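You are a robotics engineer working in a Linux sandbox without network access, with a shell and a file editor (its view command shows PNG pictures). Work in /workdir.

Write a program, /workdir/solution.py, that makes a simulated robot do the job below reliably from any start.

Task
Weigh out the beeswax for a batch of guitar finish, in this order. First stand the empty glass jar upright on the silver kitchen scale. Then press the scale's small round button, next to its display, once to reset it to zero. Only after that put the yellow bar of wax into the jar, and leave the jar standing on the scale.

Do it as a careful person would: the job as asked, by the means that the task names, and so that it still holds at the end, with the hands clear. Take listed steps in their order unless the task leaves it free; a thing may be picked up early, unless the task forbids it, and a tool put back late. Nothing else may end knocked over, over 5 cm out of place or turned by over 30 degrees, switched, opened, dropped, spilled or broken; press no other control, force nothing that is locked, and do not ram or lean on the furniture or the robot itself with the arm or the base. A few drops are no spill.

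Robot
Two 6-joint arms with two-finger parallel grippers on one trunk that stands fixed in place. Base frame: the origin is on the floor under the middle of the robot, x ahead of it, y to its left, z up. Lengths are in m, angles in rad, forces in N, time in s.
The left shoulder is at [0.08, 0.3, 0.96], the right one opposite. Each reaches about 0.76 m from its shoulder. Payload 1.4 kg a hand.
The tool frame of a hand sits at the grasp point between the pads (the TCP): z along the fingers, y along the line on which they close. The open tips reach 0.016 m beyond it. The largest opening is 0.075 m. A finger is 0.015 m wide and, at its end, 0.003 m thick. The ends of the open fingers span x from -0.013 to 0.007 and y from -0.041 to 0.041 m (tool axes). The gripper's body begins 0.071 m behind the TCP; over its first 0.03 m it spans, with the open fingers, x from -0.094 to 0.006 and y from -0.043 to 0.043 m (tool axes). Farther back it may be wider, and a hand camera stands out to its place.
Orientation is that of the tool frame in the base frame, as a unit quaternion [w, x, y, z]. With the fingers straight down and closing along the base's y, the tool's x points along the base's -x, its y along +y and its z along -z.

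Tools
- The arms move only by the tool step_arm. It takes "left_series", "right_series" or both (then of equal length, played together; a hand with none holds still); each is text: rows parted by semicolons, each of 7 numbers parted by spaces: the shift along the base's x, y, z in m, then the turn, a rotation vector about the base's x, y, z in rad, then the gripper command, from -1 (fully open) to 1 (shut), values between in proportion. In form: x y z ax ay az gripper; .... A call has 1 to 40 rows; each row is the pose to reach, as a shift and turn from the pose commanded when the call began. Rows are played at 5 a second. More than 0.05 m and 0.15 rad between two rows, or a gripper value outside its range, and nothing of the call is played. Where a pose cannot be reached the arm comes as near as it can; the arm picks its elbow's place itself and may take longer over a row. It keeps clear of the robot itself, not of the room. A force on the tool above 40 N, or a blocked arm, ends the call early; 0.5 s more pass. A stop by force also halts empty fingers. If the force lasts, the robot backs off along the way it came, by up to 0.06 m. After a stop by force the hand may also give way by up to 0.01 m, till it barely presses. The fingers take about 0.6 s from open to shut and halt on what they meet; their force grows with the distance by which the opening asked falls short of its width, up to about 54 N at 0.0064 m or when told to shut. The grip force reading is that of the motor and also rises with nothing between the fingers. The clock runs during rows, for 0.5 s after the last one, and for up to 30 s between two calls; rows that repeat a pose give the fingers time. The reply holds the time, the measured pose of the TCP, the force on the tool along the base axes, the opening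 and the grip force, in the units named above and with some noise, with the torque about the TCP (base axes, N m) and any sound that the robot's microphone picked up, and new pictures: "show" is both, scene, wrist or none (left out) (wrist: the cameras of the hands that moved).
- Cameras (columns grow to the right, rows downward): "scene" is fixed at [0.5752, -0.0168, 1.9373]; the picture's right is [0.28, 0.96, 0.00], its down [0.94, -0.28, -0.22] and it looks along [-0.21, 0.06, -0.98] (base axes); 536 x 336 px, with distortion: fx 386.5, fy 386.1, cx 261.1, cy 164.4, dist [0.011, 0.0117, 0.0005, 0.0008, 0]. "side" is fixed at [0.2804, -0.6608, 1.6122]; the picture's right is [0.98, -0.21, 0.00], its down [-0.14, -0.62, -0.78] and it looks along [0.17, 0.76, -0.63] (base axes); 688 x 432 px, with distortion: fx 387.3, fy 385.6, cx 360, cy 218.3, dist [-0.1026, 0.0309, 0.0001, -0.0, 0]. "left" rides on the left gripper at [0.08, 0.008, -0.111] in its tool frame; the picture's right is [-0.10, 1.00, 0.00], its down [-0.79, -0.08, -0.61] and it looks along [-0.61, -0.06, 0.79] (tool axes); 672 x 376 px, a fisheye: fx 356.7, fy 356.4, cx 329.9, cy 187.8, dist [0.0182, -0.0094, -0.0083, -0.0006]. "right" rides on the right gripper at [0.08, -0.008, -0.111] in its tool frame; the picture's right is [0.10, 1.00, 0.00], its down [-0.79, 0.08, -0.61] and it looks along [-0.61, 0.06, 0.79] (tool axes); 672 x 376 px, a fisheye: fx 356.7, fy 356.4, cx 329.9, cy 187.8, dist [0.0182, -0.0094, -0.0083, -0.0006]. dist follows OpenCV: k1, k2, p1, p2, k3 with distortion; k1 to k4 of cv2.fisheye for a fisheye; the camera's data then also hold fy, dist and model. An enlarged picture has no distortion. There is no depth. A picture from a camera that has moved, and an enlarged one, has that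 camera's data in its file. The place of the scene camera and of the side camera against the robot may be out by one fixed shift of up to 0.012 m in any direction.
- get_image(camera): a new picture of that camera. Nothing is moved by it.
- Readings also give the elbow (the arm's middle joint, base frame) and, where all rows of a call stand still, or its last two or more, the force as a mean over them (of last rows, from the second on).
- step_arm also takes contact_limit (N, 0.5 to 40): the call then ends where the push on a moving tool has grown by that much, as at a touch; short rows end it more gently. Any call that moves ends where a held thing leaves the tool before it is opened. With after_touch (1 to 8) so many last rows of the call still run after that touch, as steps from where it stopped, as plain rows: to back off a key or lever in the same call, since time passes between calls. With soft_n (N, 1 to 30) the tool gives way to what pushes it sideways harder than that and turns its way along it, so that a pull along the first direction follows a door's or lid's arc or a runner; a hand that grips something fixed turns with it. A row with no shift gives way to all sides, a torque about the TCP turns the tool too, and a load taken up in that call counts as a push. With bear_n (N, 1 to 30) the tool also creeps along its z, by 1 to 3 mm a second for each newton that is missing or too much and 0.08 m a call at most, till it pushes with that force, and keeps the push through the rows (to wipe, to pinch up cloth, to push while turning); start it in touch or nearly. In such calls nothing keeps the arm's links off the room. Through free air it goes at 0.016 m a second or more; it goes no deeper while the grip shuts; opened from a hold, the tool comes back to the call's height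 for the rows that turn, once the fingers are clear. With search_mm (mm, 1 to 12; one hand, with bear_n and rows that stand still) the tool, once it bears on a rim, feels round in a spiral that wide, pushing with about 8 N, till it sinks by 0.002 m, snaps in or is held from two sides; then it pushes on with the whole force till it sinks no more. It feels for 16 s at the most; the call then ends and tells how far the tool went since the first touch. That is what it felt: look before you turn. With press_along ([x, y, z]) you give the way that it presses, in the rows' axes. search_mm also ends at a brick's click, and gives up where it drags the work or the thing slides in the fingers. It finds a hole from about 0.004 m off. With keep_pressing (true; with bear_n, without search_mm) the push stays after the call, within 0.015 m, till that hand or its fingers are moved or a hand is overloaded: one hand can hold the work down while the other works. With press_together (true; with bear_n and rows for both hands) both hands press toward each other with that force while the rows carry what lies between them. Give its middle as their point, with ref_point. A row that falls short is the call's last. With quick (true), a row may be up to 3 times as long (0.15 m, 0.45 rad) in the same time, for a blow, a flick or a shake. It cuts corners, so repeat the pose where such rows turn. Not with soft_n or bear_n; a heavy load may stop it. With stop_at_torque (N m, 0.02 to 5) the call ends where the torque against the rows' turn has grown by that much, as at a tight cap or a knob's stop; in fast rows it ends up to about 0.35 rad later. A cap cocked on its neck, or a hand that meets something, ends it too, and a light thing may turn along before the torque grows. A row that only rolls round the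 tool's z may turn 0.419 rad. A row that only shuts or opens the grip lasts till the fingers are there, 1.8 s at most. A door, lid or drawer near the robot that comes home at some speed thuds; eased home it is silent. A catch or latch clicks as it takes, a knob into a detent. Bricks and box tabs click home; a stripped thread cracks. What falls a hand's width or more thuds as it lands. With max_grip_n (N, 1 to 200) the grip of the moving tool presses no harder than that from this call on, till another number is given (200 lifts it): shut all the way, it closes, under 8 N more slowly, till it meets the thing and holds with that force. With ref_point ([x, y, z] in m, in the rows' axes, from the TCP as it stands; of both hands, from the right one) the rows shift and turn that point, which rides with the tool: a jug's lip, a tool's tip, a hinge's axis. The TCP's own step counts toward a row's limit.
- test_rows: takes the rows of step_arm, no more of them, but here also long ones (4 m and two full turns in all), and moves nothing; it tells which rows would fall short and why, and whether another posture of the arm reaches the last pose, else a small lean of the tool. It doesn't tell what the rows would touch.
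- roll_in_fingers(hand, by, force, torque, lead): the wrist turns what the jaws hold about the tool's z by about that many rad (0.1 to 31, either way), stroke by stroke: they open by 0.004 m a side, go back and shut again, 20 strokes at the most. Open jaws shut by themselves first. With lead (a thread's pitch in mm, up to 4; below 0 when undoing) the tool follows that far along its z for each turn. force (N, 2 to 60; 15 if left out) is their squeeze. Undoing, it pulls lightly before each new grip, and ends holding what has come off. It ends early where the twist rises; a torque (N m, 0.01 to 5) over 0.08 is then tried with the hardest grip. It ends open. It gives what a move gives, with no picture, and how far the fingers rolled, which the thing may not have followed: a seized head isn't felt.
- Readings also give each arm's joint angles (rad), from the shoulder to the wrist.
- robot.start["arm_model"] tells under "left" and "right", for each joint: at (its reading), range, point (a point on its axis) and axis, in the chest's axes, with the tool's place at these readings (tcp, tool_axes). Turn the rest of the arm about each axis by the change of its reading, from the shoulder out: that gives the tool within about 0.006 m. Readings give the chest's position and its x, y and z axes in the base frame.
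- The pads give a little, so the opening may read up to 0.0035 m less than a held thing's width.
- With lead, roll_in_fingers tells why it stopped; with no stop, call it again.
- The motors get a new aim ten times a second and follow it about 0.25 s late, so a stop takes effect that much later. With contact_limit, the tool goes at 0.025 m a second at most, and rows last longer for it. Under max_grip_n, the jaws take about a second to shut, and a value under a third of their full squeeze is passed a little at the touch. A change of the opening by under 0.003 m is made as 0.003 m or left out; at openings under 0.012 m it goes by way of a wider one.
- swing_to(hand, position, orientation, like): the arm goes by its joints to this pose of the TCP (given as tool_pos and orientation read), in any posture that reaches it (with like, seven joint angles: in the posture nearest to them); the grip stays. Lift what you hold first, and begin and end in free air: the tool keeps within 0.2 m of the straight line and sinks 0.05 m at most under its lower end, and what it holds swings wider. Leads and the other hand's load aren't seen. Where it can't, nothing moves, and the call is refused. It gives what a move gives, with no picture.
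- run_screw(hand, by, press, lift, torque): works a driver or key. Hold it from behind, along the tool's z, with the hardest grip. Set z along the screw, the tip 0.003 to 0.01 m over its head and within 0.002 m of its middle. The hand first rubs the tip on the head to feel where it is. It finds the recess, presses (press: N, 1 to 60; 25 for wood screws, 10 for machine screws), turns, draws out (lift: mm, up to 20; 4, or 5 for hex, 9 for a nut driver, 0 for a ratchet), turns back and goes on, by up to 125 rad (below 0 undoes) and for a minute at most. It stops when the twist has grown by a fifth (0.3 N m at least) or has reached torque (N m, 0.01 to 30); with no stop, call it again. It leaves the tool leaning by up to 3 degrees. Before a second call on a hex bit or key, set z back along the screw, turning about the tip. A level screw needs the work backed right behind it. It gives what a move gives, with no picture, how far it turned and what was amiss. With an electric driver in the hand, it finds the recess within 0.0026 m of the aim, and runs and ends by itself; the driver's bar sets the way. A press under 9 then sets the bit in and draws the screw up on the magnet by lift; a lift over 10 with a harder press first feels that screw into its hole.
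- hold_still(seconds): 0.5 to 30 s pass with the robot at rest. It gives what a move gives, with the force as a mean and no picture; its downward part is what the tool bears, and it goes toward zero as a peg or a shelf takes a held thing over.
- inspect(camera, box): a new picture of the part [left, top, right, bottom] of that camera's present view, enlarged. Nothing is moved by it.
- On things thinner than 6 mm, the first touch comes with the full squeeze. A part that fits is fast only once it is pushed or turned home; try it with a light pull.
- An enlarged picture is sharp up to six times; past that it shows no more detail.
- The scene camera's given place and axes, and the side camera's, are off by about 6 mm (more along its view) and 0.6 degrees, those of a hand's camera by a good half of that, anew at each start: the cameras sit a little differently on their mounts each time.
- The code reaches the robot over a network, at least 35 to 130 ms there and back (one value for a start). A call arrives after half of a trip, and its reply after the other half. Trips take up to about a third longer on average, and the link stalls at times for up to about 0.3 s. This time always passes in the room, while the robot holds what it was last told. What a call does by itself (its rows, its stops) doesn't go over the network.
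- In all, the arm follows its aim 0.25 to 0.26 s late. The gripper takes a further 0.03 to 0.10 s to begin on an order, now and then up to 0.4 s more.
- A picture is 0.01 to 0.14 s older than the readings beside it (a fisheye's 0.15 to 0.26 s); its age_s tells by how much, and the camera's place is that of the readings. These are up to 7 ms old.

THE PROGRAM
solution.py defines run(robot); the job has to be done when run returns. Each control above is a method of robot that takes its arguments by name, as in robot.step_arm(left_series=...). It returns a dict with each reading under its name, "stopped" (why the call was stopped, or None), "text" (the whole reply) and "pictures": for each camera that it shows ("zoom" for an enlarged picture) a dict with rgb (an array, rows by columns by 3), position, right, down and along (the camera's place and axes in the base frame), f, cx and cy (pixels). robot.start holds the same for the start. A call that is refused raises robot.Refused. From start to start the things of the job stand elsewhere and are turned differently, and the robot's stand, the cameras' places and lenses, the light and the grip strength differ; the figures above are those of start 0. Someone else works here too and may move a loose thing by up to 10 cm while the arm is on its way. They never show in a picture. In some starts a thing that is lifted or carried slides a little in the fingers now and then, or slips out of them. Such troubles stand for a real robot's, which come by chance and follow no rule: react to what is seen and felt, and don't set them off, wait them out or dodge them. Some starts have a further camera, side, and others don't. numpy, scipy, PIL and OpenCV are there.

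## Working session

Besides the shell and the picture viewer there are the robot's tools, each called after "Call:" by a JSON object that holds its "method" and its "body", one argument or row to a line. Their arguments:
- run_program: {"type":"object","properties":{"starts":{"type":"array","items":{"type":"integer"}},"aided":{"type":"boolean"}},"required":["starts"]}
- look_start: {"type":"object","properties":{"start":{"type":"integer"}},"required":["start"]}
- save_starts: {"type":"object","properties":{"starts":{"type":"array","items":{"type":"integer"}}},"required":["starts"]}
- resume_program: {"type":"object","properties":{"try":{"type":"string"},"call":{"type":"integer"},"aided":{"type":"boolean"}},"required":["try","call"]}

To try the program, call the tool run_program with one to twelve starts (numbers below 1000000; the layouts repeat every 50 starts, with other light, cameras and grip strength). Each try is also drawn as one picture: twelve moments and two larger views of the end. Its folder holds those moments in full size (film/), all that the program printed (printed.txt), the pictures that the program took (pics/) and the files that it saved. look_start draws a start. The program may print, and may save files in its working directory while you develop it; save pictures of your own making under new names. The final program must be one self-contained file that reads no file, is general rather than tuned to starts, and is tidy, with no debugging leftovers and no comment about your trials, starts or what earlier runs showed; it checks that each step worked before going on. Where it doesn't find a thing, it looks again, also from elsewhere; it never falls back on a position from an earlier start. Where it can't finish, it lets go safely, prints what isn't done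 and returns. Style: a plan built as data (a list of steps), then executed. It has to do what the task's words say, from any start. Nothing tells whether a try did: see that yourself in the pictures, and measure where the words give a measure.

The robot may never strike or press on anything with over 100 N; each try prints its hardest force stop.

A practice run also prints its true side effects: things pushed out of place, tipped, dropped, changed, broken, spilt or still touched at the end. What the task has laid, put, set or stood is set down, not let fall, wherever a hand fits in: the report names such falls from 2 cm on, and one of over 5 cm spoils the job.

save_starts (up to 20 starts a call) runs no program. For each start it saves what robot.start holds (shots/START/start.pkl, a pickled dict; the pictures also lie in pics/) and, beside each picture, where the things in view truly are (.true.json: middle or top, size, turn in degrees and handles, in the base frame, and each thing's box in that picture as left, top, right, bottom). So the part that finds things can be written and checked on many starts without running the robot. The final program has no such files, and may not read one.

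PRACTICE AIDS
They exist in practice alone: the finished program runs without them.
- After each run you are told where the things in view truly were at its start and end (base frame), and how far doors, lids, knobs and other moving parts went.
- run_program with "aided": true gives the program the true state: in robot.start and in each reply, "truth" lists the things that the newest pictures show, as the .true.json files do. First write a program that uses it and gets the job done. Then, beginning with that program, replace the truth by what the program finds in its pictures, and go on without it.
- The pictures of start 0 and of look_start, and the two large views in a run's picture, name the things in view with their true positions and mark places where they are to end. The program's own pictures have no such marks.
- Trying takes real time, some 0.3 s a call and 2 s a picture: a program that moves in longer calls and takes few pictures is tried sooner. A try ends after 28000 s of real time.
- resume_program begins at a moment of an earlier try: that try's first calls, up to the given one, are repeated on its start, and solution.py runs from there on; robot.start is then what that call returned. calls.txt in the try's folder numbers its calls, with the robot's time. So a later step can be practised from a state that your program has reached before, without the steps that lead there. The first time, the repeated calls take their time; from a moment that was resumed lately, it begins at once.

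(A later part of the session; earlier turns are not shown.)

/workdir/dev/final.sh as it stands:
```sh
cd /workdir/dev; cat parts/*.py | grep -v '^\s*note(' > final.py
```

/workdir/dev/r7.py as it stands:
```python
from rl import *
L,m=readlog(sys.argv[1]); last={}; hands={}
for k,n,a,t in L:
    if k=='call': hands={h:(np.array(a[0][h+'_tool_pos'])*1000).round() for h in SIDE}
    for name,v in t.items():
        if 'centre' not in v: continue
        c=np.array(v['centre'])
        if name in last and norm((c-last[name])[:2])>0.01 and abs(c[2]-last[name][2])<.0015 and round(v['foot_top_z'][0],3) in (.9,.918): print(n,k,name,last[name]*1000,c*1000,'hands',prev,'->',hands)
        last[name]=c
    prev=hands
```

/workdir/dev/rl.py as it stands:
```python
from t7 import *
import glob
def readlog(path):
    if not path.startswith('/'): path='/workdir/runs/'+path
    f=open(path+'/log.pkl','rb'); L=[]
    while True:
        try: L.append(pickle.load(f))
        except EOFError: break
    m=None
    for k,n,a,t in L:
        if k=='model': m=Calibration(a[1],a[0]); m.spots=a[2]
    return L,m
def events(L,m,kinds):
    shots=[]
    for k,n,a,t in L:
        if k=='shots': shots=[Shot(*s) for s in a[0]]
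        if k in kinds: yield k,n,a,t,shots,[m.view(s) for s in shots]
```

View /workdir/runs/033_start285/film.png

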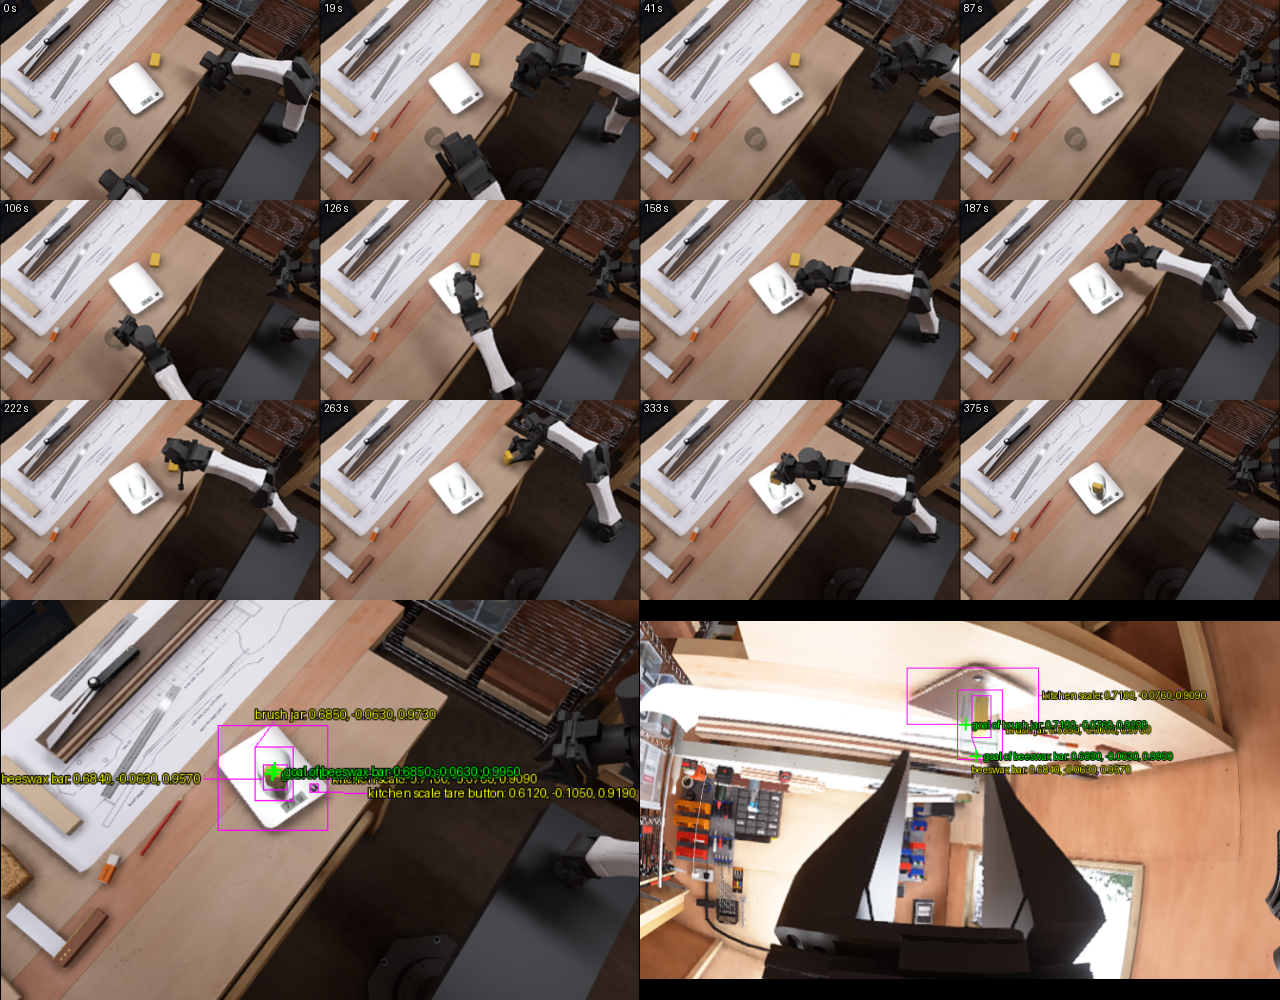

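```bash
cd /workdir/dev; cp -r parts parts_033; sh final.sh; grep -n "note" final.py; awk 'length>120{print FILENAME": "FNR}' final.py; python3 -m pyflakes final.py 2>&1 | head; python3 r13.py 033; wc final.py
```

```text
1089:        """Look for a thing within reach of a guess, then closely at what was found, and note its pose."""
python3.13: No module named pyflakes
033_start135   r lean 0.79 rel     0 reach 0.58 |   1.3  1.4 -13.4 b1.7*
033_start251   r lean 0.54 rel    -9 reach 0.40 |  -1.0  1.2 -15.0 b2.0*
033_start253   r lean 0.71 rel    13 reach 0.50 |  -0.8 -1.7 -13.2 b1.8*
033_start256   r lean 0.61 rel    -2 reach 0.48 |  -0.3  0.5 -15.0 b2.0*
033_start258   r lean 0.64 rel     9 reach 0.49 |  -1.8 -0.9 -15.8 b2.0*
033_start260   r lean 0.54 rel    17 reach 0.45 |  -1.9 -1.5 -14.9 b2.0*
033_start262   r lean 0.44 rel    -7 reach 0.43 |   0.3  0.3 -13.1 b2.0*
033_start266   r lean 0.45 rel    15 reach 0.42 |   0.9 -1.5  -9.9 b2.0*
033_start268   r lean 0.63 rel     6 reach 0.47 |  -1.2  0.4 -16.6 b2.0*
033_start270   r lean 0.68 rel    15 reach 0.51 |  -2.2 -1.9 -15.7 b2.0*
033_start281   r lean 0.52 rel   -12 reach 0.41 |  -1.3  1.3 -16.6 b2.0*
033_start285   r lean 0.80 rel     0 reach 0.58 |   2.8 -0.2 -14.7 b2.0*
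 1393  7831 65194 final.py
```

Call:
{"method": "run_program", "body": {
  "starts": [300,302,304,305,307,309,311,317,319,321,323,324],
  "aided": true
}}

```text
start 300: the program ran to its end; ended at 317 s after 336 calls; force stops 0; side effects: none; picture: runs/034_start300/film.png
truly, at the start (base frame, m): brush jar middle [0.494, 0.294, 0.955], turned 92.0 degrees; kitchen scale middle [0.544, -0.006, 0.909], turned -105.0 degrees; kitchen scale tare button middle [0.447, -0.036, 0.919], slid to -0.0 (shut 0.0, open 0.002); beeswax bar middle [0.48, -0.313, 0.912], turned -92.0 degrees; pencil middle [0.68, 0.207, 0.904], turned -82.0 degrees; try square middle [0.712, 0.483, 0.908], turned -88.0 degrees; eraser middle [0.7, 0.35, 0.906], turned -70.0 degrees
truly, at the end (base frame, m): brush jar middle [0.535, -0.012, 0.973], turned 75.0 degrees; kitchen scale middle [0.544, -0.006, 0.909], turned -105.0 degrees; kitchen scale tare button middle [0.447, -0.036, 0.919], slid to -0.0 (shut 0.0, open 0.002); beeswax bar middle [0.539, -0.009, 0.957], turned 54.0 degrees
truly, parts that move: kitchen scale tare button slides from 0 (shut) to 2 (open) mm: -0 at the start, -0 to 2 on the way, -0 at the end
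Done: the jar stands on the zeroed scale, with the wax in it.

start 302: the program ran to its end; ended at 364 s after 343 calls; force stops 0; side effects: none; picture: runs/034_start302/film.png
truly, at the start (base frame, m): brush jar middle [0.379, 0.192, 0.955], turned 19.0 degrees; kitchen scale middle [0.475, -0.049, 0.909], turned -95.0 degrees; kitchen scale tare button middle [0.384, -0.096, 0.919], slid to -0.0 (shut 0.0, open 0.002); beeswax bar middle [0.37, -0.27, 0.912], turned 177.0 degrees; pencil middle [0.63, 0.207, 0.904], turned -82.0 degrees; eraser middle [0.65, 0.35, 0.906], turned -70.0 degrees; try square middle [0.662, 0.483, 0.908], turned -88.0 degrees
truly, at the end (base frame, m): brush jar middle [0.475, -0.048, 0.973], turned 20.0 degrees; kitchen scale middle [0.475, -0.049, 0.909], turned -95.0 degrees; kitchen scale tare button middle [0.384, -0.096, 0.919], slid to -0.0 (shut 0.0, open 0.002); beeswax bar middle [0.472, -0.049, 0.957], turned 177.0 degrees
truly, parts that move: kitchen scale tare button slides from 0 (shut) to 2 (open) mm: -0 at the start, -0 to 2 on the way, -0 at the end
Done: the jar stands on the zeroed scale, with the wax in it.

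start 304: the program ran to its end; ended at 320 s after 348 calls; force stops 0; side effects: none; picture: runs/034_start304/film.png
truly, at the start (base frame, m): brush jar middle [0.532, 0.189, 0.955], turned -167.0 degrees; kitchen scale middle [0.596, -0.085, 0.909], turned -79.0 degrees; kitchen scale tare button middle [0.522, -0.155, 0.919], slid to -0.0 (shut 0.0, open 0.002); beeswax bar middle [0.444, -0.294, 0.912], turned -59.0 degrees; try square middle [0.712, 0.433, 0.908], turned -88.0 degrees; eraser middle [0.7, 0.3, 0.906], turned -70.0 degrees; pencil middle [0.68, 0.157, 0.904], turned -82.0 degrees
truly, at the end (base frame, m): brush jar middle [0.575, -0.092, 0.973], turned 161.0 degrees; kitchen scale middle [0.596, -0.085, 0.909], turned -79.0 degrees; kitchen scale tare button middle [0.522, -0.155, 0.919], slid to -0.0 (shut 0.0, open 0.002); beeswax bar middle [0.578, -0.09, 0.957], turned -136.0 degrees
truly, parts that move: kitchen scale tare button slides from 0 (shut) to 2 (open) mm: -0 at the start, -0 to 2 on the way, -0 at the end
Setback (lower the wax into the jar): stopped in row 1 (right hand): the held thing left the tool; the commanded pose is now the measured one
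Done: the jar stands on the zeroed scale, with the wax in it.

start 305: the program ran to its end; ended at 308 s after 331 calls; force stops 0; side effects: none; picture: runs/034_start305/film.png
truly, at the start (base frame, m): brush jar middle [0.374, 0.236, 0.955], turned -35.0 degrees; kitchen scale middle [0.441, -0.061, 0.909], turned -57.0 degrees; kitchen scale tare button middle [0.399, -0.154, 0.919], slid to -0.0 (shut 0.0, open 0.002); beeswax bar middle [0.497, -0.352, 0.912], turned -135.0 degrees; try square middle [0.662, 0.433, 0.908], turned -88.0 degrees; eraser middle [0.65, 0.3, 0.906], turned -70.0 degrees; pencil middle [0.63, 0.157, 0.904], turned -82.0 degrees
truly, at the end (base frame, m): brush jar middle [0.444, -0.062, 0.973], turned -55.0 degrees; kitchen scale middle [0.441, -0.061, 0.909], turned -57.0 degrees; kitchen scale tare button middle [0.399, -0.154, 0.919], slid to -0.0 (shut 0.0, open 0.002); beeswax bar middle [0.442, -0.062, 0.957], turned 179.0 degrees
truly, parts that move: kitchen scale tare button slides from 0 (shut) to 2 (open) mm: -0 at the start, -0 to 2 on the way, -0 at the end
Done: the jar stands on the zeroed scale, with the wax in it.

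start 307: the program ran to its end; ended at 346 s after 389 calls; force stops 0; side effects: none; picture: runs/034_start307/film.png
truly, at the start (base frame, m): brush jar middle [0.561, 0.352, 0.955], turned 47.0 degrees; kitchen scale middle [0.458, 0.047, 0.909], turned -49.0 degrees; kitchen scale tare button middle [0.43, -0.051, 0.919], slid to -0.0 (shut 0.0, open 0.002); beeswax bar middle [0.641, -0.147, 0.912], turned -16.0 degrees; pencil middle [0.68, 0.257, 0.904], turned -82.0 degrees; eraser middle [0.7, 0.4, 0.906], turned -70.0 degrees; try square middle [0.712, 0.533, 0.908], turned -88.0 degrees
truly, at the end (base frame, m): brush jar middle [0.462, 0.048, 0.973], turned 46.0 degrees; kitchen scale middle [0.458, 0.047, 0.909], turned -48.0 degrees; kitchen scale tare button middle [0.43, -0.051, 0.919], slid to -0.0 (shut 0.0, open 0.002); beeswax bar middle [0.461, 0.049, 0.957], turned -68.0 degrees
truly, parts that move: kitchen scale tare button slides from 0 (shut) to 2 (open) mm: -0 at the start, -0 to 2 on the way, -0 at the end
Setback (stand the jar on the scale): the jar doesn't show
Done: the jar stands on the zeroed scale, with the wax in it.

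start 309: the program ran to its end; ended at 351 s after 425 calls; force stops 0; side effects: none; picture: runs/034_start309/film.png
truly, at the start (base frame, m): brush jar middle [0.507, 0.163, 0.955], turned 75.0 degrees; kitchen scale middle [0.611, -0.179, 0.909], turned -88.0 degrees; kitchen scale tare button middle [0.527, -0.238, 0.919], slid to -0.0 (shut 0.0, open 0.002); beeswax bar middle [0.562, -0.319, 0.912], turned 6.0 degrees; try square middle [0.762, 0.333, 0.908], turned -88.0 degrees
truly, at the end (base frame, m): brush jar middle [0.591, -0.167, 0.973], turned -7.0 degrees; kitchen scale middle [0.611, -0.179, 0.909], turned -88.0 degrees; kitchen scale tare button middle [0.527, -0.238, 0.919], slid to -0.0 (shut 0.0, open 0.002); beeswax bar middle [0.586, -0.168, 0.957], turned 4.0 degrees
truly, parts that move: kitchen scale tare button slides from 0 (shut) to 2 (open) mm: -0 at the start, -0 to 2 on the way, -0 at the end
Setback (stand the jar on the scale): the jar won't go all the way down
Setback (stand the jar on the scale): the jar won't go all the way down
Done: the jar stands on the zeroed scale, with the wax in it.

start 311: the program ran to its end; ended at 273 s after 362 calls; force stops 0; side effects: brush jar tipped; picture: runs/034_start311/film.png
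truly, at the start (base frame, m): brush jar middle [0.508, 0.128, 0.955], turned -56.0 degrees; kitchen scale middle [0.53, -0.141, 0.909], turned -110.0 degrees; kitchen scale tare button middle [0.43, -0.163, 0.919], slid to -0.0 (shut 0.0, open 0.002); beeswax bar middle [0.544, -0.37, 0.912], turned -180.0 degrees; try square middle [0.762, 0.433, 0.908], turned -88.0 degrees; eraser middle [0.75, 0.3, 0.906], turned -70.0 degrees; pencil middle [0.73, 0.157, 0.904], turned -82.0 degrees
truly, at the end (base frame, m): brush jar middle [0.565, -0.096, 0.955], turned -55.0 degrees; kitchen scale middle [0.53, -0.141, 0.909], turned -110.0 degrees; kitchen scale tare button middle [0.43, -0.163, 0.919], slid to -0.0 (shut 0.0, open 0.002); beeswax bar middle [0.544, -0.37, 0.912], turned -180.0 degrees
truly, parts that move: kitchen scale tare button slides from 0 (shut) to 2 (open) mm: -0 at the start, -0 to -0 on the way, -0 at the end
Setback (stand the jar on the scale): stopped in row 3 (right hand): the held thing left the tool; the commanded pose is now the measured one
Setback (find the scale, the jar and the wax): the jar is nowhere to be seen
Setback (find the scale, the jar and the wax): the jar is nowhere to be seen
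Setback (find the scale, the jar and the wax): the jar is nowhere to be seen
Not done: find the scale, the jar and the wax; stand the jar on the scale; zero the scale; get the wax within reach; stand the wax on end; lower the wax into the jar

start 317: the program ran to its end; ended at 316 s after 356 calls; force stops 0; side effects: none; picture: runs/034_start317/film.png
truly, at the start (base frame, m): brush jar middle [0.586, 0.206, 0.955], turned -33.0 degrees; kitchen scale middle [0.515, -0.007, 0.909], turned -78.0 degrees; kitchen scale tare button middle [0.443, -0.079, 0.919], slid to -0.0 (shut 0.0, open 0.002); beeswax bar middle [0.451, -0.187, 0.912], turned 156.0 degrees; pencil middle [0.68, 0.207, 0.904], turned -82.0 degrees; try square middle [0.712, 0.483, 0.908], turned -88.0 degrees; eraser middle [0.7, 0.35, 0.906], turned -70.0 degrees
truly, at the end (base frame, m): brush jar middle [0.512, -0.009, 0.973], turned -37.0 degrees; kitchen scale middle [0.515, -0.007, 0.909], turned -78.0 degrees; kitchen scale tare button middle [0.443, -0.079, 0.919], slid to -0.0 (shut 0.0, open 0.002); beeswax bar middle [0.515, -0.006, 0.957], turned 67.0 degrees
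truly, parts that move: kitchen scale tare button slides from 0 (shut) to 2 (open) mm: -0 at the start, -0 to 2 on the way, -0 at the end; bevel tongue turns from 0 (shut) to 175 (open) degrees: 9 at the start, 9 to 9 on the way, 9 at the end
Done: the jar stands on the zeroed scale, with the wax in it.

start 319: the program ran to its end; ended at 358 s after 412 calls; force stops 0; side effects: none; picture: runs/034_start319/film.png
truly, at the start (base frame, m): brush jar middle [0.544, 0.152, 0.955], turned 48.0 degrees; kitchen scale middle [0.504, -0.059, 0.909], turned -75.0 degrees; kitchen scale tare button middle [0.435, -0.134, 0.919], slid to -0.0 (shut 0.0, open 0.002); beeswax bar middle [0.532, -0.331, 0.912], turned -92.0 degrees; pencil middle [0.68, 0.207, 0.904], turned -82.0 degrees; try square middle [0.712, 0.483, 0.908], turned -88.0 degrees; eraser middle [0.7, 0.35, 0.906], turned -70.0 degrees
truly, at the end (base frame, m): brush jar middle [0.478, -0.043, 0.973], turned 21.0 degrees; kitchen scale middle [0.504, -0.059, 0.909], turned -75.0 degrees; kitchen scale tare button middle [0.435, -0.134, 0.919], slid to -0.0 (shut 0.0, open 0.002); beeswax bar middle [0.477, -0.045, 0.957], turned 14.0 degrees
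truly, parts that move: kitchen scale tare button slides from 0 (shut) to 2 (open) mm: -0 at the start, -0 to 2 on the way, -0 at the end
Setback (stand the jar on the scale): the jar has been moved
Done: the jar stands on the zeroed scale, with the wax in it.

start 321: the program ran to its end; ended at 304 s after 362 calls; force stops 0; side effects: none; picture: runs/034_start321/film.png
truly, at the start (base frame, m): brush jar middle [0.537, 0.3, 0.955], turned -84.0 degrees; kitchen scale middle [0.636, -0.038, 0.909], turned -82.0 degrees; kitchen scale tare button middle [0.559, -0.105, 0.919], slid to -0.0 (shut 0.0, open 0.002); beeswax bar middle [0.567, -0.206, 0.912], turned 26.0 degrees; pencil middle [0.73, 0.207, 0.904], turned -82.0 degrees; try square middle [0.762, 0.483, 0.908], turned -88.0 degrees; eraser middle [0.75, 0.35, 0.906], turned -70.0 degrees
truly, at the end (base frame, m): brush jar middle [0.614, -0.042, 0.973], turned -129.0 degrees; kitchen scale middle [0.636, -0.038, 0.909], turned -82.0 degrees; kitchen scale tare button middle [0.559, -0.105, 0.919], slid to -0.0 (shut 0.0, open 0.002); beeswax bar middle [0.612, -0.045, 0.957], turned 46.0 degrees
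truly, parts that move: kitchen scale tare button slides from 0 (shut) to 2 (open) mm: -0 at the start, -0 to 2 on the way, -0 at the end
Done: the jar stands on the zeroed scale, with the wax in it.

start 323: the program ran to its end; ended at 309 s after 343 calls; force stops 0; side effects: none; picture: runs/034_start323/film.png
truly, at the start (base frame, m): brush jar middle [0.55, 0.095, 0.955], turned 174.0 degrees; kitchen scale middle [0.62, -0.05, 0.909], turned -90.0 degrees; kitchen scale tare button middle [0.534, -0.105, 0.919], slid to -0.0 (shut 0.0, open 0.002); beeswax bar middle [0.633, -0.234, 0.912], turned 45.0 degrees; try square middle [0.762, 0.433, 0.908], turned -88.0 degrees; eraser middle [0.75, 0.3, 0.906], turned -70.0 degrees; pencil middle [0.73, 0.157, 0.904], turned -82.0 degrees
truly, at the end (base frame, m): brush jar middle [0.606, -0.055, 0.973], turned 170.0 degrees; kitchen scale middle [0.62, -0.05, 0.909], turned -90.0 degrees; kitchen scale tare button middle [0.534, -0.105, 0.919], slid to -0.0 (shut 0.0, open 0.002); beeswax bar middle [0.604, -0.052, 0.957], turned -38.0 degrees
truly, parts that move: kitchen scale tare button slides from 0 (shut) to 2 (open) mm: -0 at the start, -0 to 2 on the way, -0 at the end
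Done: the jar stands on the zeroed scale, with the wax in it.

start 324: the program ran to its end; ended at 297 s after 346 calls; force stops 0; side effects: none; picture: runs/034_start324/film.png
truly, at the start (base frame, m): brush jar middle [0.587, 0.218, 0.955], turned 13.0 degrees; kitchen scale middle [0.515, -0.018, 0.909], turned -69.0 degrees; kitchen scale tare button middle [0.454, -0.1, 0.919], slid to -0.0 (shut 0.0, open 0.002); beeswax bar middle [0.565, -0.201, 0.912], turned -98.0 degrees; pencil middle [0.68, 0.207, 0.904], turned -82.0 degrees; try square middle [0.712, 0.483, 0.908], turned -88.0 degrees; eraser middle [0.7, 0.35, 0.906], turned -70.0 degrees
truly, at the end (base frame, m): brush jar middle [0.516, -0.018, 0.973], turned -2.0 degrees; kitchen scale middle [0.515, -0.018, 0.909], turned -69.0 degrees; kitchen scale tare button middle [0.454, -0.1, 0.919], slid to -0.0 (shut 0.0, open 0.002); beeswax bar middle [0.521, -0.016, 0.957], turned 20.0 degrees
truly, parts that move: kitchen scale tare button slides from 0 (shut) to 2 (open) mm: -0 at the start, -0 to 2 on the way, -0 at the end; bevel tongue turns from 0 (shut) to 175 (open) degrees: 9 at the start, 9 to 9 on the way, 9 at the end
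Done: the jar stands on the zeroed scale, with the wax in it.
```

Call:
{"method": "run_program", "body": {
  "starts": [325,329,330,333,334,337,338,339,364,365,378,385],
  "aided": true
}}

```text
start 325: the program ran to its end; ended at 331 s after 350 calls; force stops 0; side effects: none; picture: runs/035_start325/film.png
truly, at the start (base frame, m): brush jar middle [0.676, 0.224, 0.955], turned -92.0 degrees; kitchen scale middle [0.593, -0.047, 0.909], turned -88.0 degrees; kitchen scale tare button middle [0.509, -0.105, 0.919], slid to -0.0 (shut 0.0, open 0.002); beeswax bar middle [0.5, -0.231, 0.912], turned -39.0 degrees; try square middle [0.812, 0.383, 0.908], turned -88.0 degrees; eraser middle [0.8, 0.25, 0.906], turned -70.0 degrees; pencil middle [0.78, 0.107, 0.904], turned -82.0 degrees
truly, at the end (base frame, m): brush jar middle [0.58, -0.054, 0.973], turned -116.0 degrees; kitchen scale middle [0.593, -0.047, 0.909], turned -88.0 degrees; kitchen scale tare button middle [0.509, -0.105, 0.919], slid to -0.0 (shut 0.0, open 0.002); beeswax bar middle [0.582, -0.055, 0.957], turned 125.0 degrees
truly, parts that move: kitchen scale tare button slides from 0 (shut) to 2 (open) mm: -0 at the start, -0 to 2 on the way, -0 at the end
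Done: the jar stands on the zeroed scale, with the wax in it.

start 329: the program ran to its end; ended at 386 s after 394 calls; force stops 0; side effects: none; picture: runs/035_start329/film.png
truly, at the start (base frame, m): brush jar middle [0.593, 0.376, 0.955], turned 175.0 degrees; kitchen scale middle [0.515, 0.05, 0.909], turned -73.0 degrees; kitchen scale tare button middle [0.449, -0.028, 0.919], slid to -0.0 (shut 0.0, open 0.002); beeswax bar middle [0.625, -0.263, 0.912], turned 138.0 degrees; pencil middle [0.73, 0.257, 0.904], turned -82.0 degrees
truly, at the end (base frame, m): brush jar middle [0.508, 0.046, 0.973], turned 174.0 degrees; kitchen scale middle [0.515, 0.05, 0.909], turned -73.0 degrees; kitchen scale tare button middle [0.449, -0.028, 0.919], slid to -0.0 (shut 0.0, open 0.002); beeswax bar middle [0.514, 0.049, 0.957], turned 32.0 degrees
truly, parts that move: kitchen scale tare button slides from 0 (shut) to 2 (open) mm: -0 at the start, -0 to 2 on the way, -0 at the end
Setback (lower the wax into the jar): stopped in row 7 (right hand): the held thing left the tool; the commanded pose is now the measured one
Done: the jar stands on the zeroed scale, with the wax in it.

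start 330: the program ran to its end; ended at 313 s after 346 calls; force stops 0; side effects: none; picture: runs/035_start330/film.png
truly, at the start (base frame, m): brush jar middle [0.464, 0.187, 0.955], turned -132.0 degrees; kitchen scale middle [0.612, -0.069, 0.909], turned -89.0 degrees; kitchen scale tare button middle [0.527, -0.126, 0.919], slid to -0.0 (shut 0.0, open 0.002); beeswax bar middle [0.536, -0.318, 0.912], turned 160.0 degrees; try square middle [0.762, 0.433, 0.908], turned -88.0 degrees; eraser middle [0.75, 0.3, 0.906], turned -70.0 degrees; pencil middle [0.73, 0.157, 0.904], turned -82.0 degrees
truly, at the end (base frame, m): brush jar middle [0.598, -0.075, 0.973], turned -134.0 degrees; kitchen scale middle [0.612, -0.069, 0.909], turned -89.0 degrees; kitchen scale tare button middle [0.527, -0.126, 0.919], slid to -0.0 (shut 0.0, open 0.002); beeswax bar middle [0.595, -0.077, 0.957], turned -153.0 degrees
truly, parts that move: kitchen scale tare button slides from 0 (shut) to 2 (open) mm: -0 at the start, -0 to 2 on the way, -0 at the end
Done: the jar stands on the zeroed scale, with the wax in it.

start 333: the program ran to its end; ended at 327 s after 341 calls; force stops 0; side effects: none; picture: runs/035_start333/film.png
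truly, at the start (base frame, m): brush jar middle [0.435, 0.151, 0.955], turned 11.0 degrees; kitchen scale middle [0.526, -0.078, 0.909], turned -78.0 degrees; kitchen scale tare button middle [0.454, -0.15, 0.919], slid to -0.0 (shut 0.0, open 0.002); beeswax bar middle [0.424, -0.308, 0.912], turned -80.0 degrees; try square middle [0.712, 0.433, 0.908], turned -88.0 degrees; eraser middle [0.7, 0.3, 0.906], turned -70.0 degrees; pencil middle [0.68, 0.157, 0.904], turned -82.0 degrees
truly, at the end (base frame, m): brush jar middle [0.526, -0.077, 0.973], turned 9.0 degrees; kitchen scale middle [0.526, -0.078, 0.909], turned -78.0 degrees; kitchen scale tare button middle [0.454, -0.15, 0.919], slid to -0.0 (shut 0.0, open 0.002); beeswax bar middle [0.524, -0.076, 0.957], turned 2.0 degrees
truly, parts that move: kitchen scale tare button slides from 0 (shut) to 2 (open) mm: -0 at the start, -0 to 2 on the way, -0 at the end
Done: the jar stands on the zeroed scale, with the wax in it.

start 334: the program ran to its end; ended at 309 s after 339 calls; force stops 0; side effects: none; picture: runs/035_start334/film.png
truly, at the start (base frame, m): brush jar middle [0.519, 0.273, 0.955], turned 82.0 degrees; kitchen scale middle [0.509, -0.055, 0.909], turned -77.0 degrees; kitchen scale tare button middle [0.437, -0.128, 0.919], slid to -0.0 (shut 0.0, open 0.002); beeswax bar middle [0.391, -0.215, 0.912], turned -24.0 degrees; try square middle [0.712, 0.433, 0.908], turned -88.0 degrees; eraser middle [0.7, 0.3, 0.906], turned -70.0 degrees; pencil middle [0.68, 0.157, 0.904], turned -82.0 degrees
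truly, at the end (base frame, m): brush jar middle [0.507, -0.047, 0.973], turned 53.0 degrees; kitchen scale middle [0.509, -0.055, 0.909], turned -77.0 degrees; kitchen scale tare button middle [0.437, -0.128, 0.919], slid to -0.0 (shut 0.0, open 0.002); beeswax bar middle [0.504, -0.046, 0.957], turned -32.0 degrees
truly, parts that move: kitchen scale tare button slides from 0 (shut) to 2 (open) mm: -0 at the start, -0 to 2 on the way, -0 at the end
Done: the jar stands on the zeroed scale, with the wax in it.

start 337: the program ran to its end; ended at 314 s after 355 calls; force stops 0; side effects: none; picture: runs/035_start337/film.png
truly, at the start (base frame, m): brush jar middle [0.54, 0.36, 0.955], turned -148.0 degrees; kitchen scale middle [0.579, -0.016, 0.909], turned -61.0 degrees; kitchen scale tare button middle [0.53, -0.106, 0.919], slid to -0.0 (shut 0.0, open 0.002); beeswax bar middle [0.542, -0.247, 0.912], turned 107.0 degrees; try square middle [0.762, 0.533, 0.908], turned -88.0 degrees
truly, at the end (base frame, m): brush jar middle [0.565, -0.023, 0.973], turned 177.0 degrees; kitchen scale middle [0.579, -0.016, 0.909], turned -61.0 degrees; kitchen scale tare button middle [0.53, -0.106, 0.919], slid to -0.0 (shut 0.0, open 0.002); beeswax bar middle [0.563, -0.025, 0.957], turned -127.0 degrees
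truly, parts that move: kitchen scale tare button slides from 0 (shut) to 2 (open) mm: -0 at the start, -0 to 2 on the way, -0 at the end
Done: the jar stands on the zeroed scale, with the wax in it.

start 338: the program ran to its end; ended at 300 s after 341 calls; force stops 0; side effects: none; picture: runs/035_start338/film.png
truly, at the start (base frame, m): brush jar middle [0.417, 0.254, 0.955], turned -76.0 degrees; kitchen scale middle [0.55, -0.01, 0.909], turned -78.0 degrees; kitchen scale tare button middle [0.478, -0.082, 0.919], slid to -0.0 (shut 0.0, open 0.002); beeswax bar middle [0.584, -0.231, 0.912], turned -89.0 degrees; try square middle [0.712, 0.483, 0.908], turned -88.0 degrees; eraser middle [0.7, 0.35, 0.906], turned -70.0 degrees; pencil middle [0.68, 0.207, 0.904], turned -82.0 degrees
truly, at the end (base frame, m): brush jar middle [0.545, -0.013, 0.973], turned -111.0 degrees; kitchen scale middle [0.55, -0.01, 0.909], turned -78.0 degrees; kitchen scale tare button middle [0.478, -0.082, 0.919], slid to -0.0 (shut 0.0, open 0.002); beeswax bar middle [0.542, -0.014, 0.957], turned -157.0 degrees
truly, parts that move: kitchen scale tare button slides from 0 (shut) to 2 (open) mm: -0 at the start, -0 to 2 on the way, -0 at the end
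Done: the jar stands on the zeroed scale, with the wax in it.

start 339: the program ran to its end; ended at 298 s after 343 calls; force stops 0; side effects: none; picture: runs/035_start339/film.png
truly, at the start (base frame, m): brush jar middle [0.527, 0.146, 0.955], turned -33.0 degrees; kitchen scale middle [0.62, -0.05, 0.909], turned -90.0 degrees; kitchen scale tare button middle [0.534, -0.105, 0.919], slid to -0.0 (shut 0.0, open 0.002); beeswax bar middle [0.643, -0.222, 0.912], turned -11.0 degrees; try square middle [0.762, 0.433, 0.908], turned -88.0 degrees; eraser middle [0.75, 0.3, 0.906], turned -70.0 degrees; pencil middle [0.73, 0.157, 0.904], turned -82.0 degrees
truly, at the end (base frame, m): brush jar middle [0.6, -0.057, 0.973], turned -53.0 degrees; kitchen scale middle [0.62, -0.05, 0.909], turned -90.0 degrees; kitchen scale tare button middle [0.534, -0.105, 0.919], slid to -0.0 (shut 0.0, open 0.002); beeswax bar middle [0.601, -0.053, 0.957], turned -102.0 degrees
truly, parts that move: kitchen scale tare button slides from 0 (shut) to 2 (open) mm: -0 at the start, -0 to 2 on the way, -0 at the end
Done: the jar stands on the zeroed scale, with the wax in it.

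start 364: the program ran to its end; ended at 358 s after 362 calls; force stops 0; side effects: none; picture: runs/035_start364/film.png
truly, at the start (base frame, m): brush jar middle [0.552, 0.167, 0.955], turned -51.0 degrees; kitchen scale middle [0.668, -0.021, 0.909], turned -88.0 degrees; kitchen scale tare button middle [0.584, -0.079, 0.919], slid to -0.0 (shut 0.0, open 0.002); beeswax bar middle [0.445, -0.208, 0.912], turned -155.0 degrees; pencil middle [0.73, 0.257, 0.904], turned -82.0 degrees
truly, at the end (base frame, m): brush jar middle [0.635, -0.028, 0.973], turned -46.0 degrees; kitchen scale middle [0.668, -0.021, 0.909], turned -88.0 degrees; kitchen scale tare button middle [0.584, -0.079, 0.919], slid to -0.0 (shut 0.0, open 0.002); beeswax bar middle [0.635, -0.031, 0.957], turned -130.0 degrees
truly, parts that move: kitchen scale tare button slides from 0 (shut) to 2 (open) mm: -0 at the start, -0 to 2 on the way, -0 at the end; bevel locking knob turns from 0 (shut) to 120 (open) degrees: 0 at the start, 0 to 0 on the way, 0 at the end
Done: the jar stands on the zeroed scale, with the wax in it.

start 365: the program ran to its end; ended at 330 s after 347 calls; force stops 0; side effects: none; picture: runs/035_start365/film.png
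truly, at the start (base frame, m): brush jar middle [0.635, 0.254, 0.955], turned -43.0 degrees; kitchen scale middle [0.575, 0.028, 0.909], turned -113.0 degrees; kitchen scale tare button middle [0.474, 0.011, 0.919], slid to -0.0 (shut 0.0, open 0.002); beeswax bar middle [0.713, -0.2, 0.912], turned -125.0 degrees; pencil middle [0.78, 0.207, 0.904], turned -82.0 degrees; try square middle [0.812, 0.483, 0.908], turned -88.0 degrees; eraser middle [0.8, 0.35, 0.906], turned -70.0 degrees
truly, at the end (base frame, m): brush jar middle [0.56, 0.019, 0.973], turned -47.0 degrees; kitchen scale middle [0.575, 0.028, 0.909], turned -113.0 degrees; kitchen scale tare button middle [0.474, 0.011, 0.919], slid to -0.0 (shut 0.0, open 0.002); beeswax bar middle [0.563, 0.02, 0.957], turned 14.0 degrees
truly, parts that move: kitchen scale tare button slides from 0 (shut) to 2 (open) mm: -0 at the start, -0 to 2 on the way, -0 at the end
Done: the jar stands on the zeroed scale, with the wax in it.

start 378: the program ran to its end; ended at 349 s after 393 calls; force stops 0; side effects: none; picture: runs/035_start378/film.png
truly, at the start (base frame, m): brush jar middle [0.5, 0.265, 0.955], turned -17.0 degrees; kitchen scale middle [0.608, -0.044, 0.909], turned -83.0 degrees; kitchen scale tare button middle [0.53, -0.11, 0.919], slid to -0.0 (shut 0.0, open 0.002); beeswax bar middle [0.648, -0.286, 0.912], turned -89.0 degrees; pencil middle [0.73, 0.207, 0.904], turned -82.0 degrees; try square middle [0.762, 0.483, 0.908], turned -88.0 degrees
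truly, at the end (base frame, m): brush jar middle [0.597, -0.047, 0.973], turned -15.0 degrees; kitchen scale middle [0.608, -0.044, 0.909], turned -83.0 degrees; kitchen scale tare button middle [0.53, -0.11, 0.919], slid to -0.0 (shut 0.0, open 0.002); beeswax bar middle [0.597, -0.047, 0.957], turned -108.0 degrees
truly, parts that move: kitchen scale tare button slides from 0 (shut) to 2 (open) mm: -0 at the start, -0 to 2 on the way, -0 at the end
Setback (stand the wax on end): the wax has been moved
Done: the jar stands on the zeroed scale, with the wax in it.

start 385: the program ran to its end; ended at 481 s after 524 calls; force stops 0; side effects: none; picture: runs/035_start385/film.png
truly, at the start (base frame, m): brush jar middle [0.612, 0.163, 0.955], turned -150.0 degrees; kitchen scale middle [0.71, -0.076, 0.909], turned -106.0 degrees; kitchen scale tare button middle [0.612, -0.105, 0.919], slid to -0.0 (shut 0.0, open 0.002); beeswax bar middle [0.726, -0.243, 0.912], turned 118.0 degrees; try square middle [0.862, 0.433, 0.908], turned -88.0 degrees
truly, at the end (base frame, m): brush jar middle [0.683, -0.088, 0.973], turned 131.0 degrees; kitchen scale middle [0.71, -0.076, 0.909], turned -106.0 degrees; kitchen scale tare button middle [0.612, -0.105, 0.919], slid to -0.0 (shut 0.0, open 0.002); beeswax bar middle [0.683, -0.09, 0.957], turned -116.0 degrees
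truly, parts that move: kitchen scale tare button slides from 0 (shut) to 2 (open) mm: -0 at the start, -0 to 2 on the way, -0 at the end
Setback (stand the jar on the scale): the fingers missed the jar
Setback (stand the jar on the scale): the jar isn't between the fingers
Done: the jar stands on the zeroed scale, with the wax in it.
```

```bash
cd /workdir/dev; f=../runs/034_start311/log.txt; n=$(grep -n "setback" $f | head -1 | cut -d: -f1); sed -n "1,$((n+2))p" $f | grep "carry\|held\|goal\|step\|setback" | cut -c1-190; sed -n "$((n-12)),$((n+2))p" $f | grep "call" | cut -c1-170; python3 r7.py 034_start311 | tail -5 | cut -c1-100
```

```text
[0] step calibrate the arms and cameras
[59] step find the scale, the jar and the wax
[101] step stand the jar on the scale
[101] carry right cost 1.2 w 0.006
[124] held jar  NO at [503.6 138.9 986.9] moved [-4.   6.5 -2.   0.6  0.9 -0. ] up 1.5 | err [ 1.6  3.9 18.9] tilt 5 foot [0.909, 1.027]
[124] goal [ 531.8 -137.8  918. ] (1.4, 0.0)
[138] held jar  NO at [ 539.3 -109.2  986.7] moved [18.9 53.3 -5.  25.6 -9.1 -0. ] up 27.0 | err [ 1.3 -5.2  2.7] tilt 35 foot [0.91, 1.059]
[138] goal [ 532.5 -138.   918. ] (0.5, 0.0)
[148] call t=120.7 r n3 [ 503.8 -124.2 1021.7] dq[  5.8 -12.3  -2.9 -10.5 -10.4  10.7] F[ 0.4  0.6 -0.4] w0.0 g44.8  stopped in row 3 (right hand): the held thing left the tool; the commande
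[149] setback stopped in row 3 (right hand): the held thing left the tool; the commanded pose is now the measured one
[142] call t=116.8 r n1 [ 506.9 -123.8 1041.1] dq[  4.4 -11.3  -8.9  -5.1 -14.3   6. ] F[3.  0.4 3.8] w2.2 g32.2   
[143] call t=117.6 r n1 [ 506.2 -124.1 1041.2] dq[  4.6 -13.1  -4.4 -15.  -12.9   7.4] F[-1.7  0.2  0.4] w2.2 g32.5   
[144] call t=118.4 r n1 [ 505.3 -124.  1040.8] dq[  4.6 -19.2  10.1 -33.3 -13.4  11.9] F[-1.1  0.   0.3] w2.2 g32.6   
[148] call t=120.7 r n3 [ 503.8 -124.2 1021.7] dq[  5.8 -12.3  -2.9 -10.5 -10.4  10.7] F[ 0.4  0.6 -0.4] w0.0 g44.8  stopped in row 3 (right hand): the held thing left th
[149] call t=122.1 r n4 [ 501.8 -127.2 1032.4] dq[ 3.2 -8.8 10.2 -4.7 -4.   2.4] F[-8.  -0.4 -5.5] w0.0 g44.5   
[150] call t=123.5 r n4 [ 501.8 -127.3 1032.5] dq[ 3.  -8.9  9.8 -4.1 -4.2  2.1] F[-5.2 -0.1 -2.6] w0.0 g44.8 {'max_grip_n': 35}  
[151] call t=125.1 r n4 [ 503.3 -128.3 1032.4] dq[ 1.2 -4.5  3.4 -1.5 -1.6 -0.7] F[-3.   0.1 -0.9] w26.0 g0.0 {'max_grip_n': 35}  
```

```bash
cd /workdir/dev; f=../runs/034_start309/log.txt; grep "carry\|held jar\|goal\|step\|setback" $f | head -32 | cut -c1-175; echo; f=../runs/035_start385/log.txt; grep -B3 "setback" $f | grep -v settle| cut -c1-170; grep carry $f; echo; grep -B8 setback ../runs/034_start307/log.txt | grep "edges\|spot"| cut -c1-170
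```

```text
[0] step calibrate the arms and cameras
[59] step find the scale, the jar and the wax
[101] step stand the jar on the scale
[101] carry left cost 5.0 w 0.006
[122] held jar  ok at [560.3 248.  986.6] moved [ 2.1 -2.  -0.  -0.3  0.1  0. ] up 0.5 | err [3.3 2.  0.6] tilt 1 foot [0.931, 1.041]
[122] goal [ 592.5 -171.2  918. ] (4.5, 0.0)
[133] held jar  ok at [ 591.4 -170.4  989.7] moved [-0.5  2.  -1.5  0.6 -0.6 -0. ] up 1.7 | err [3.4 1.6 0.7] tilt 1 foot [0.933, 1.046]
[133] goal [ 592.4 -164.2  918. ] (2.9, 0.0)
[150] held jar  ok at [ 591.2 -165.2  982.1] moved [-2.  -2.  -0.5 -0.   0.6 -0. ] up 0.6 | err [3.2 1.8 0.1] tilt 1 foot [0.926, 1.037]
[151] setback the jar won't go all the way down
[152] step stand the jar on the scale
[156] held jar  ok at [ 590.1 -164.5  985.5] moved [ 1.   0.   1.  -0.3 -0.6 -0. ] up 0.4 | err [3.1 1.5 0.5] tilt 1 foot [0.93, 1.041]
[156] goal [ 592.4 -164.2  918. ] (2.8, 0.0)
[164] held jar  ok at [ 589.1 -163.5  987.2] moved [-1.   0.  -1.   0.   0.3 -0. ] up 0.5 | err [3.1 1.5 0.2] tilt 1 foot [0.931, 1.043]
[164] goal [ 592.4 -164.2  918. ] (2.8, 0.0)
[183] held jar  ok at [ 593.8 -163.7  981.6] moved [ 1.5  0.   2.  -0.3 -0.9 -0. ] up 1.1 | err [3.8 0.3 1.6] tilt 0 foot [0.925, 1.035]
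[184] setback the jar won't go all the way down
[185] step stand the jar on the scale
[189] held jar  ok at [ 594.1 -163.4  986.7] moved [-0.5  0.5 -2.   0.3  0.9 -0. ] up 0.7 | err [ 3.1  1.6 -0.3] tilt 1 foot [0.931, 1.042]
[189] goal [ 592.4 -164.2  918. ] (2.8, 0.0)
[200] held jar  ok at [ 594.3 -164.1  987.5] moved [ 1.   0.5  0.5 -0.  -0.6  0. ] up 1.8 | err [3.3 1.9 0.5] tilt 2 foot [0.931, 1.044]
[200] goal [ 592.4 -164.2  918. ] (3.0, 0.0)
[214] held jar  ok at [ 593.4 -165.2  973.7] moved [ 1.   0.5 -0.   0.3 -0.3 -0. ] up 0.7 | err [3.4 1.8 0.7] tilt 1 foot [0.918, 1.029]
[234] step zero the scale
[273] step stand the wax on end
[273] carry right cost 3.2 w 0.045
[297] goal [ 575. -325.  935.] (2.4, 0.0)
[306] goal [ 575. -350.  935.] (1.7, 0.0)
[314] goal [ 575. -350.  935.] (1.7, 0.0)
[350] step lower the wax into the jar
[350] carry right cost 5.8 w 0.025
[373] goal [ 596.6 -165.6  975. ] (7.3, 0.0)

[115] call t=118.8 l n4 [ 612.2  127.2 1026.3] dq[ -2.6 -12.9  -1.7  -2.9   4.8  -4.4] F[-0.7  0.7  1.6] w4.3 g35.5 {'max_grip_n': 35}  
[116] call t=120.4 l n4 [ 612.2  126.9 1026.5] dq[ -2.  -12.7  -2.8  -1.9   5.4  -4.2] F[0.3 0.2 1.6] w29.2 g0.0 {'max_grip_n': 35}  
[116] setback the fingers missed the jar
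--
[153] call t=156.7 l n1 [ 619.   127.8 1057.1] dq[-0.9 30.8 19.9 32.7 -5.7  8.4] F[ 4.5 -1.5 -3.3] w5.4 g32.4   
[153] setback the jar isn't between the fingers
[101] carry left cost 26.7 w 0.0095
[135] carry left cost 26.6 w 0.0095
[188] carry left cost 26.6 w 0.0095
[303] carry right cost 10.8 w 0.07
[376] carry right cost 3.3 w 0.045
[444] carry right cost 10.6 w 0.025

[116] edges [0.491 0.413] [0.14, 0.16, 0.17, 0.33]
[116] spot jar 0.12 NO at [491.3 412.8 955. ] moved [-71.2  60.8   0.    0.    0.    0. ] up 0.0 | err [0.3 0.8 0. ] tilt 0 foot [0.9, 1.01]
```

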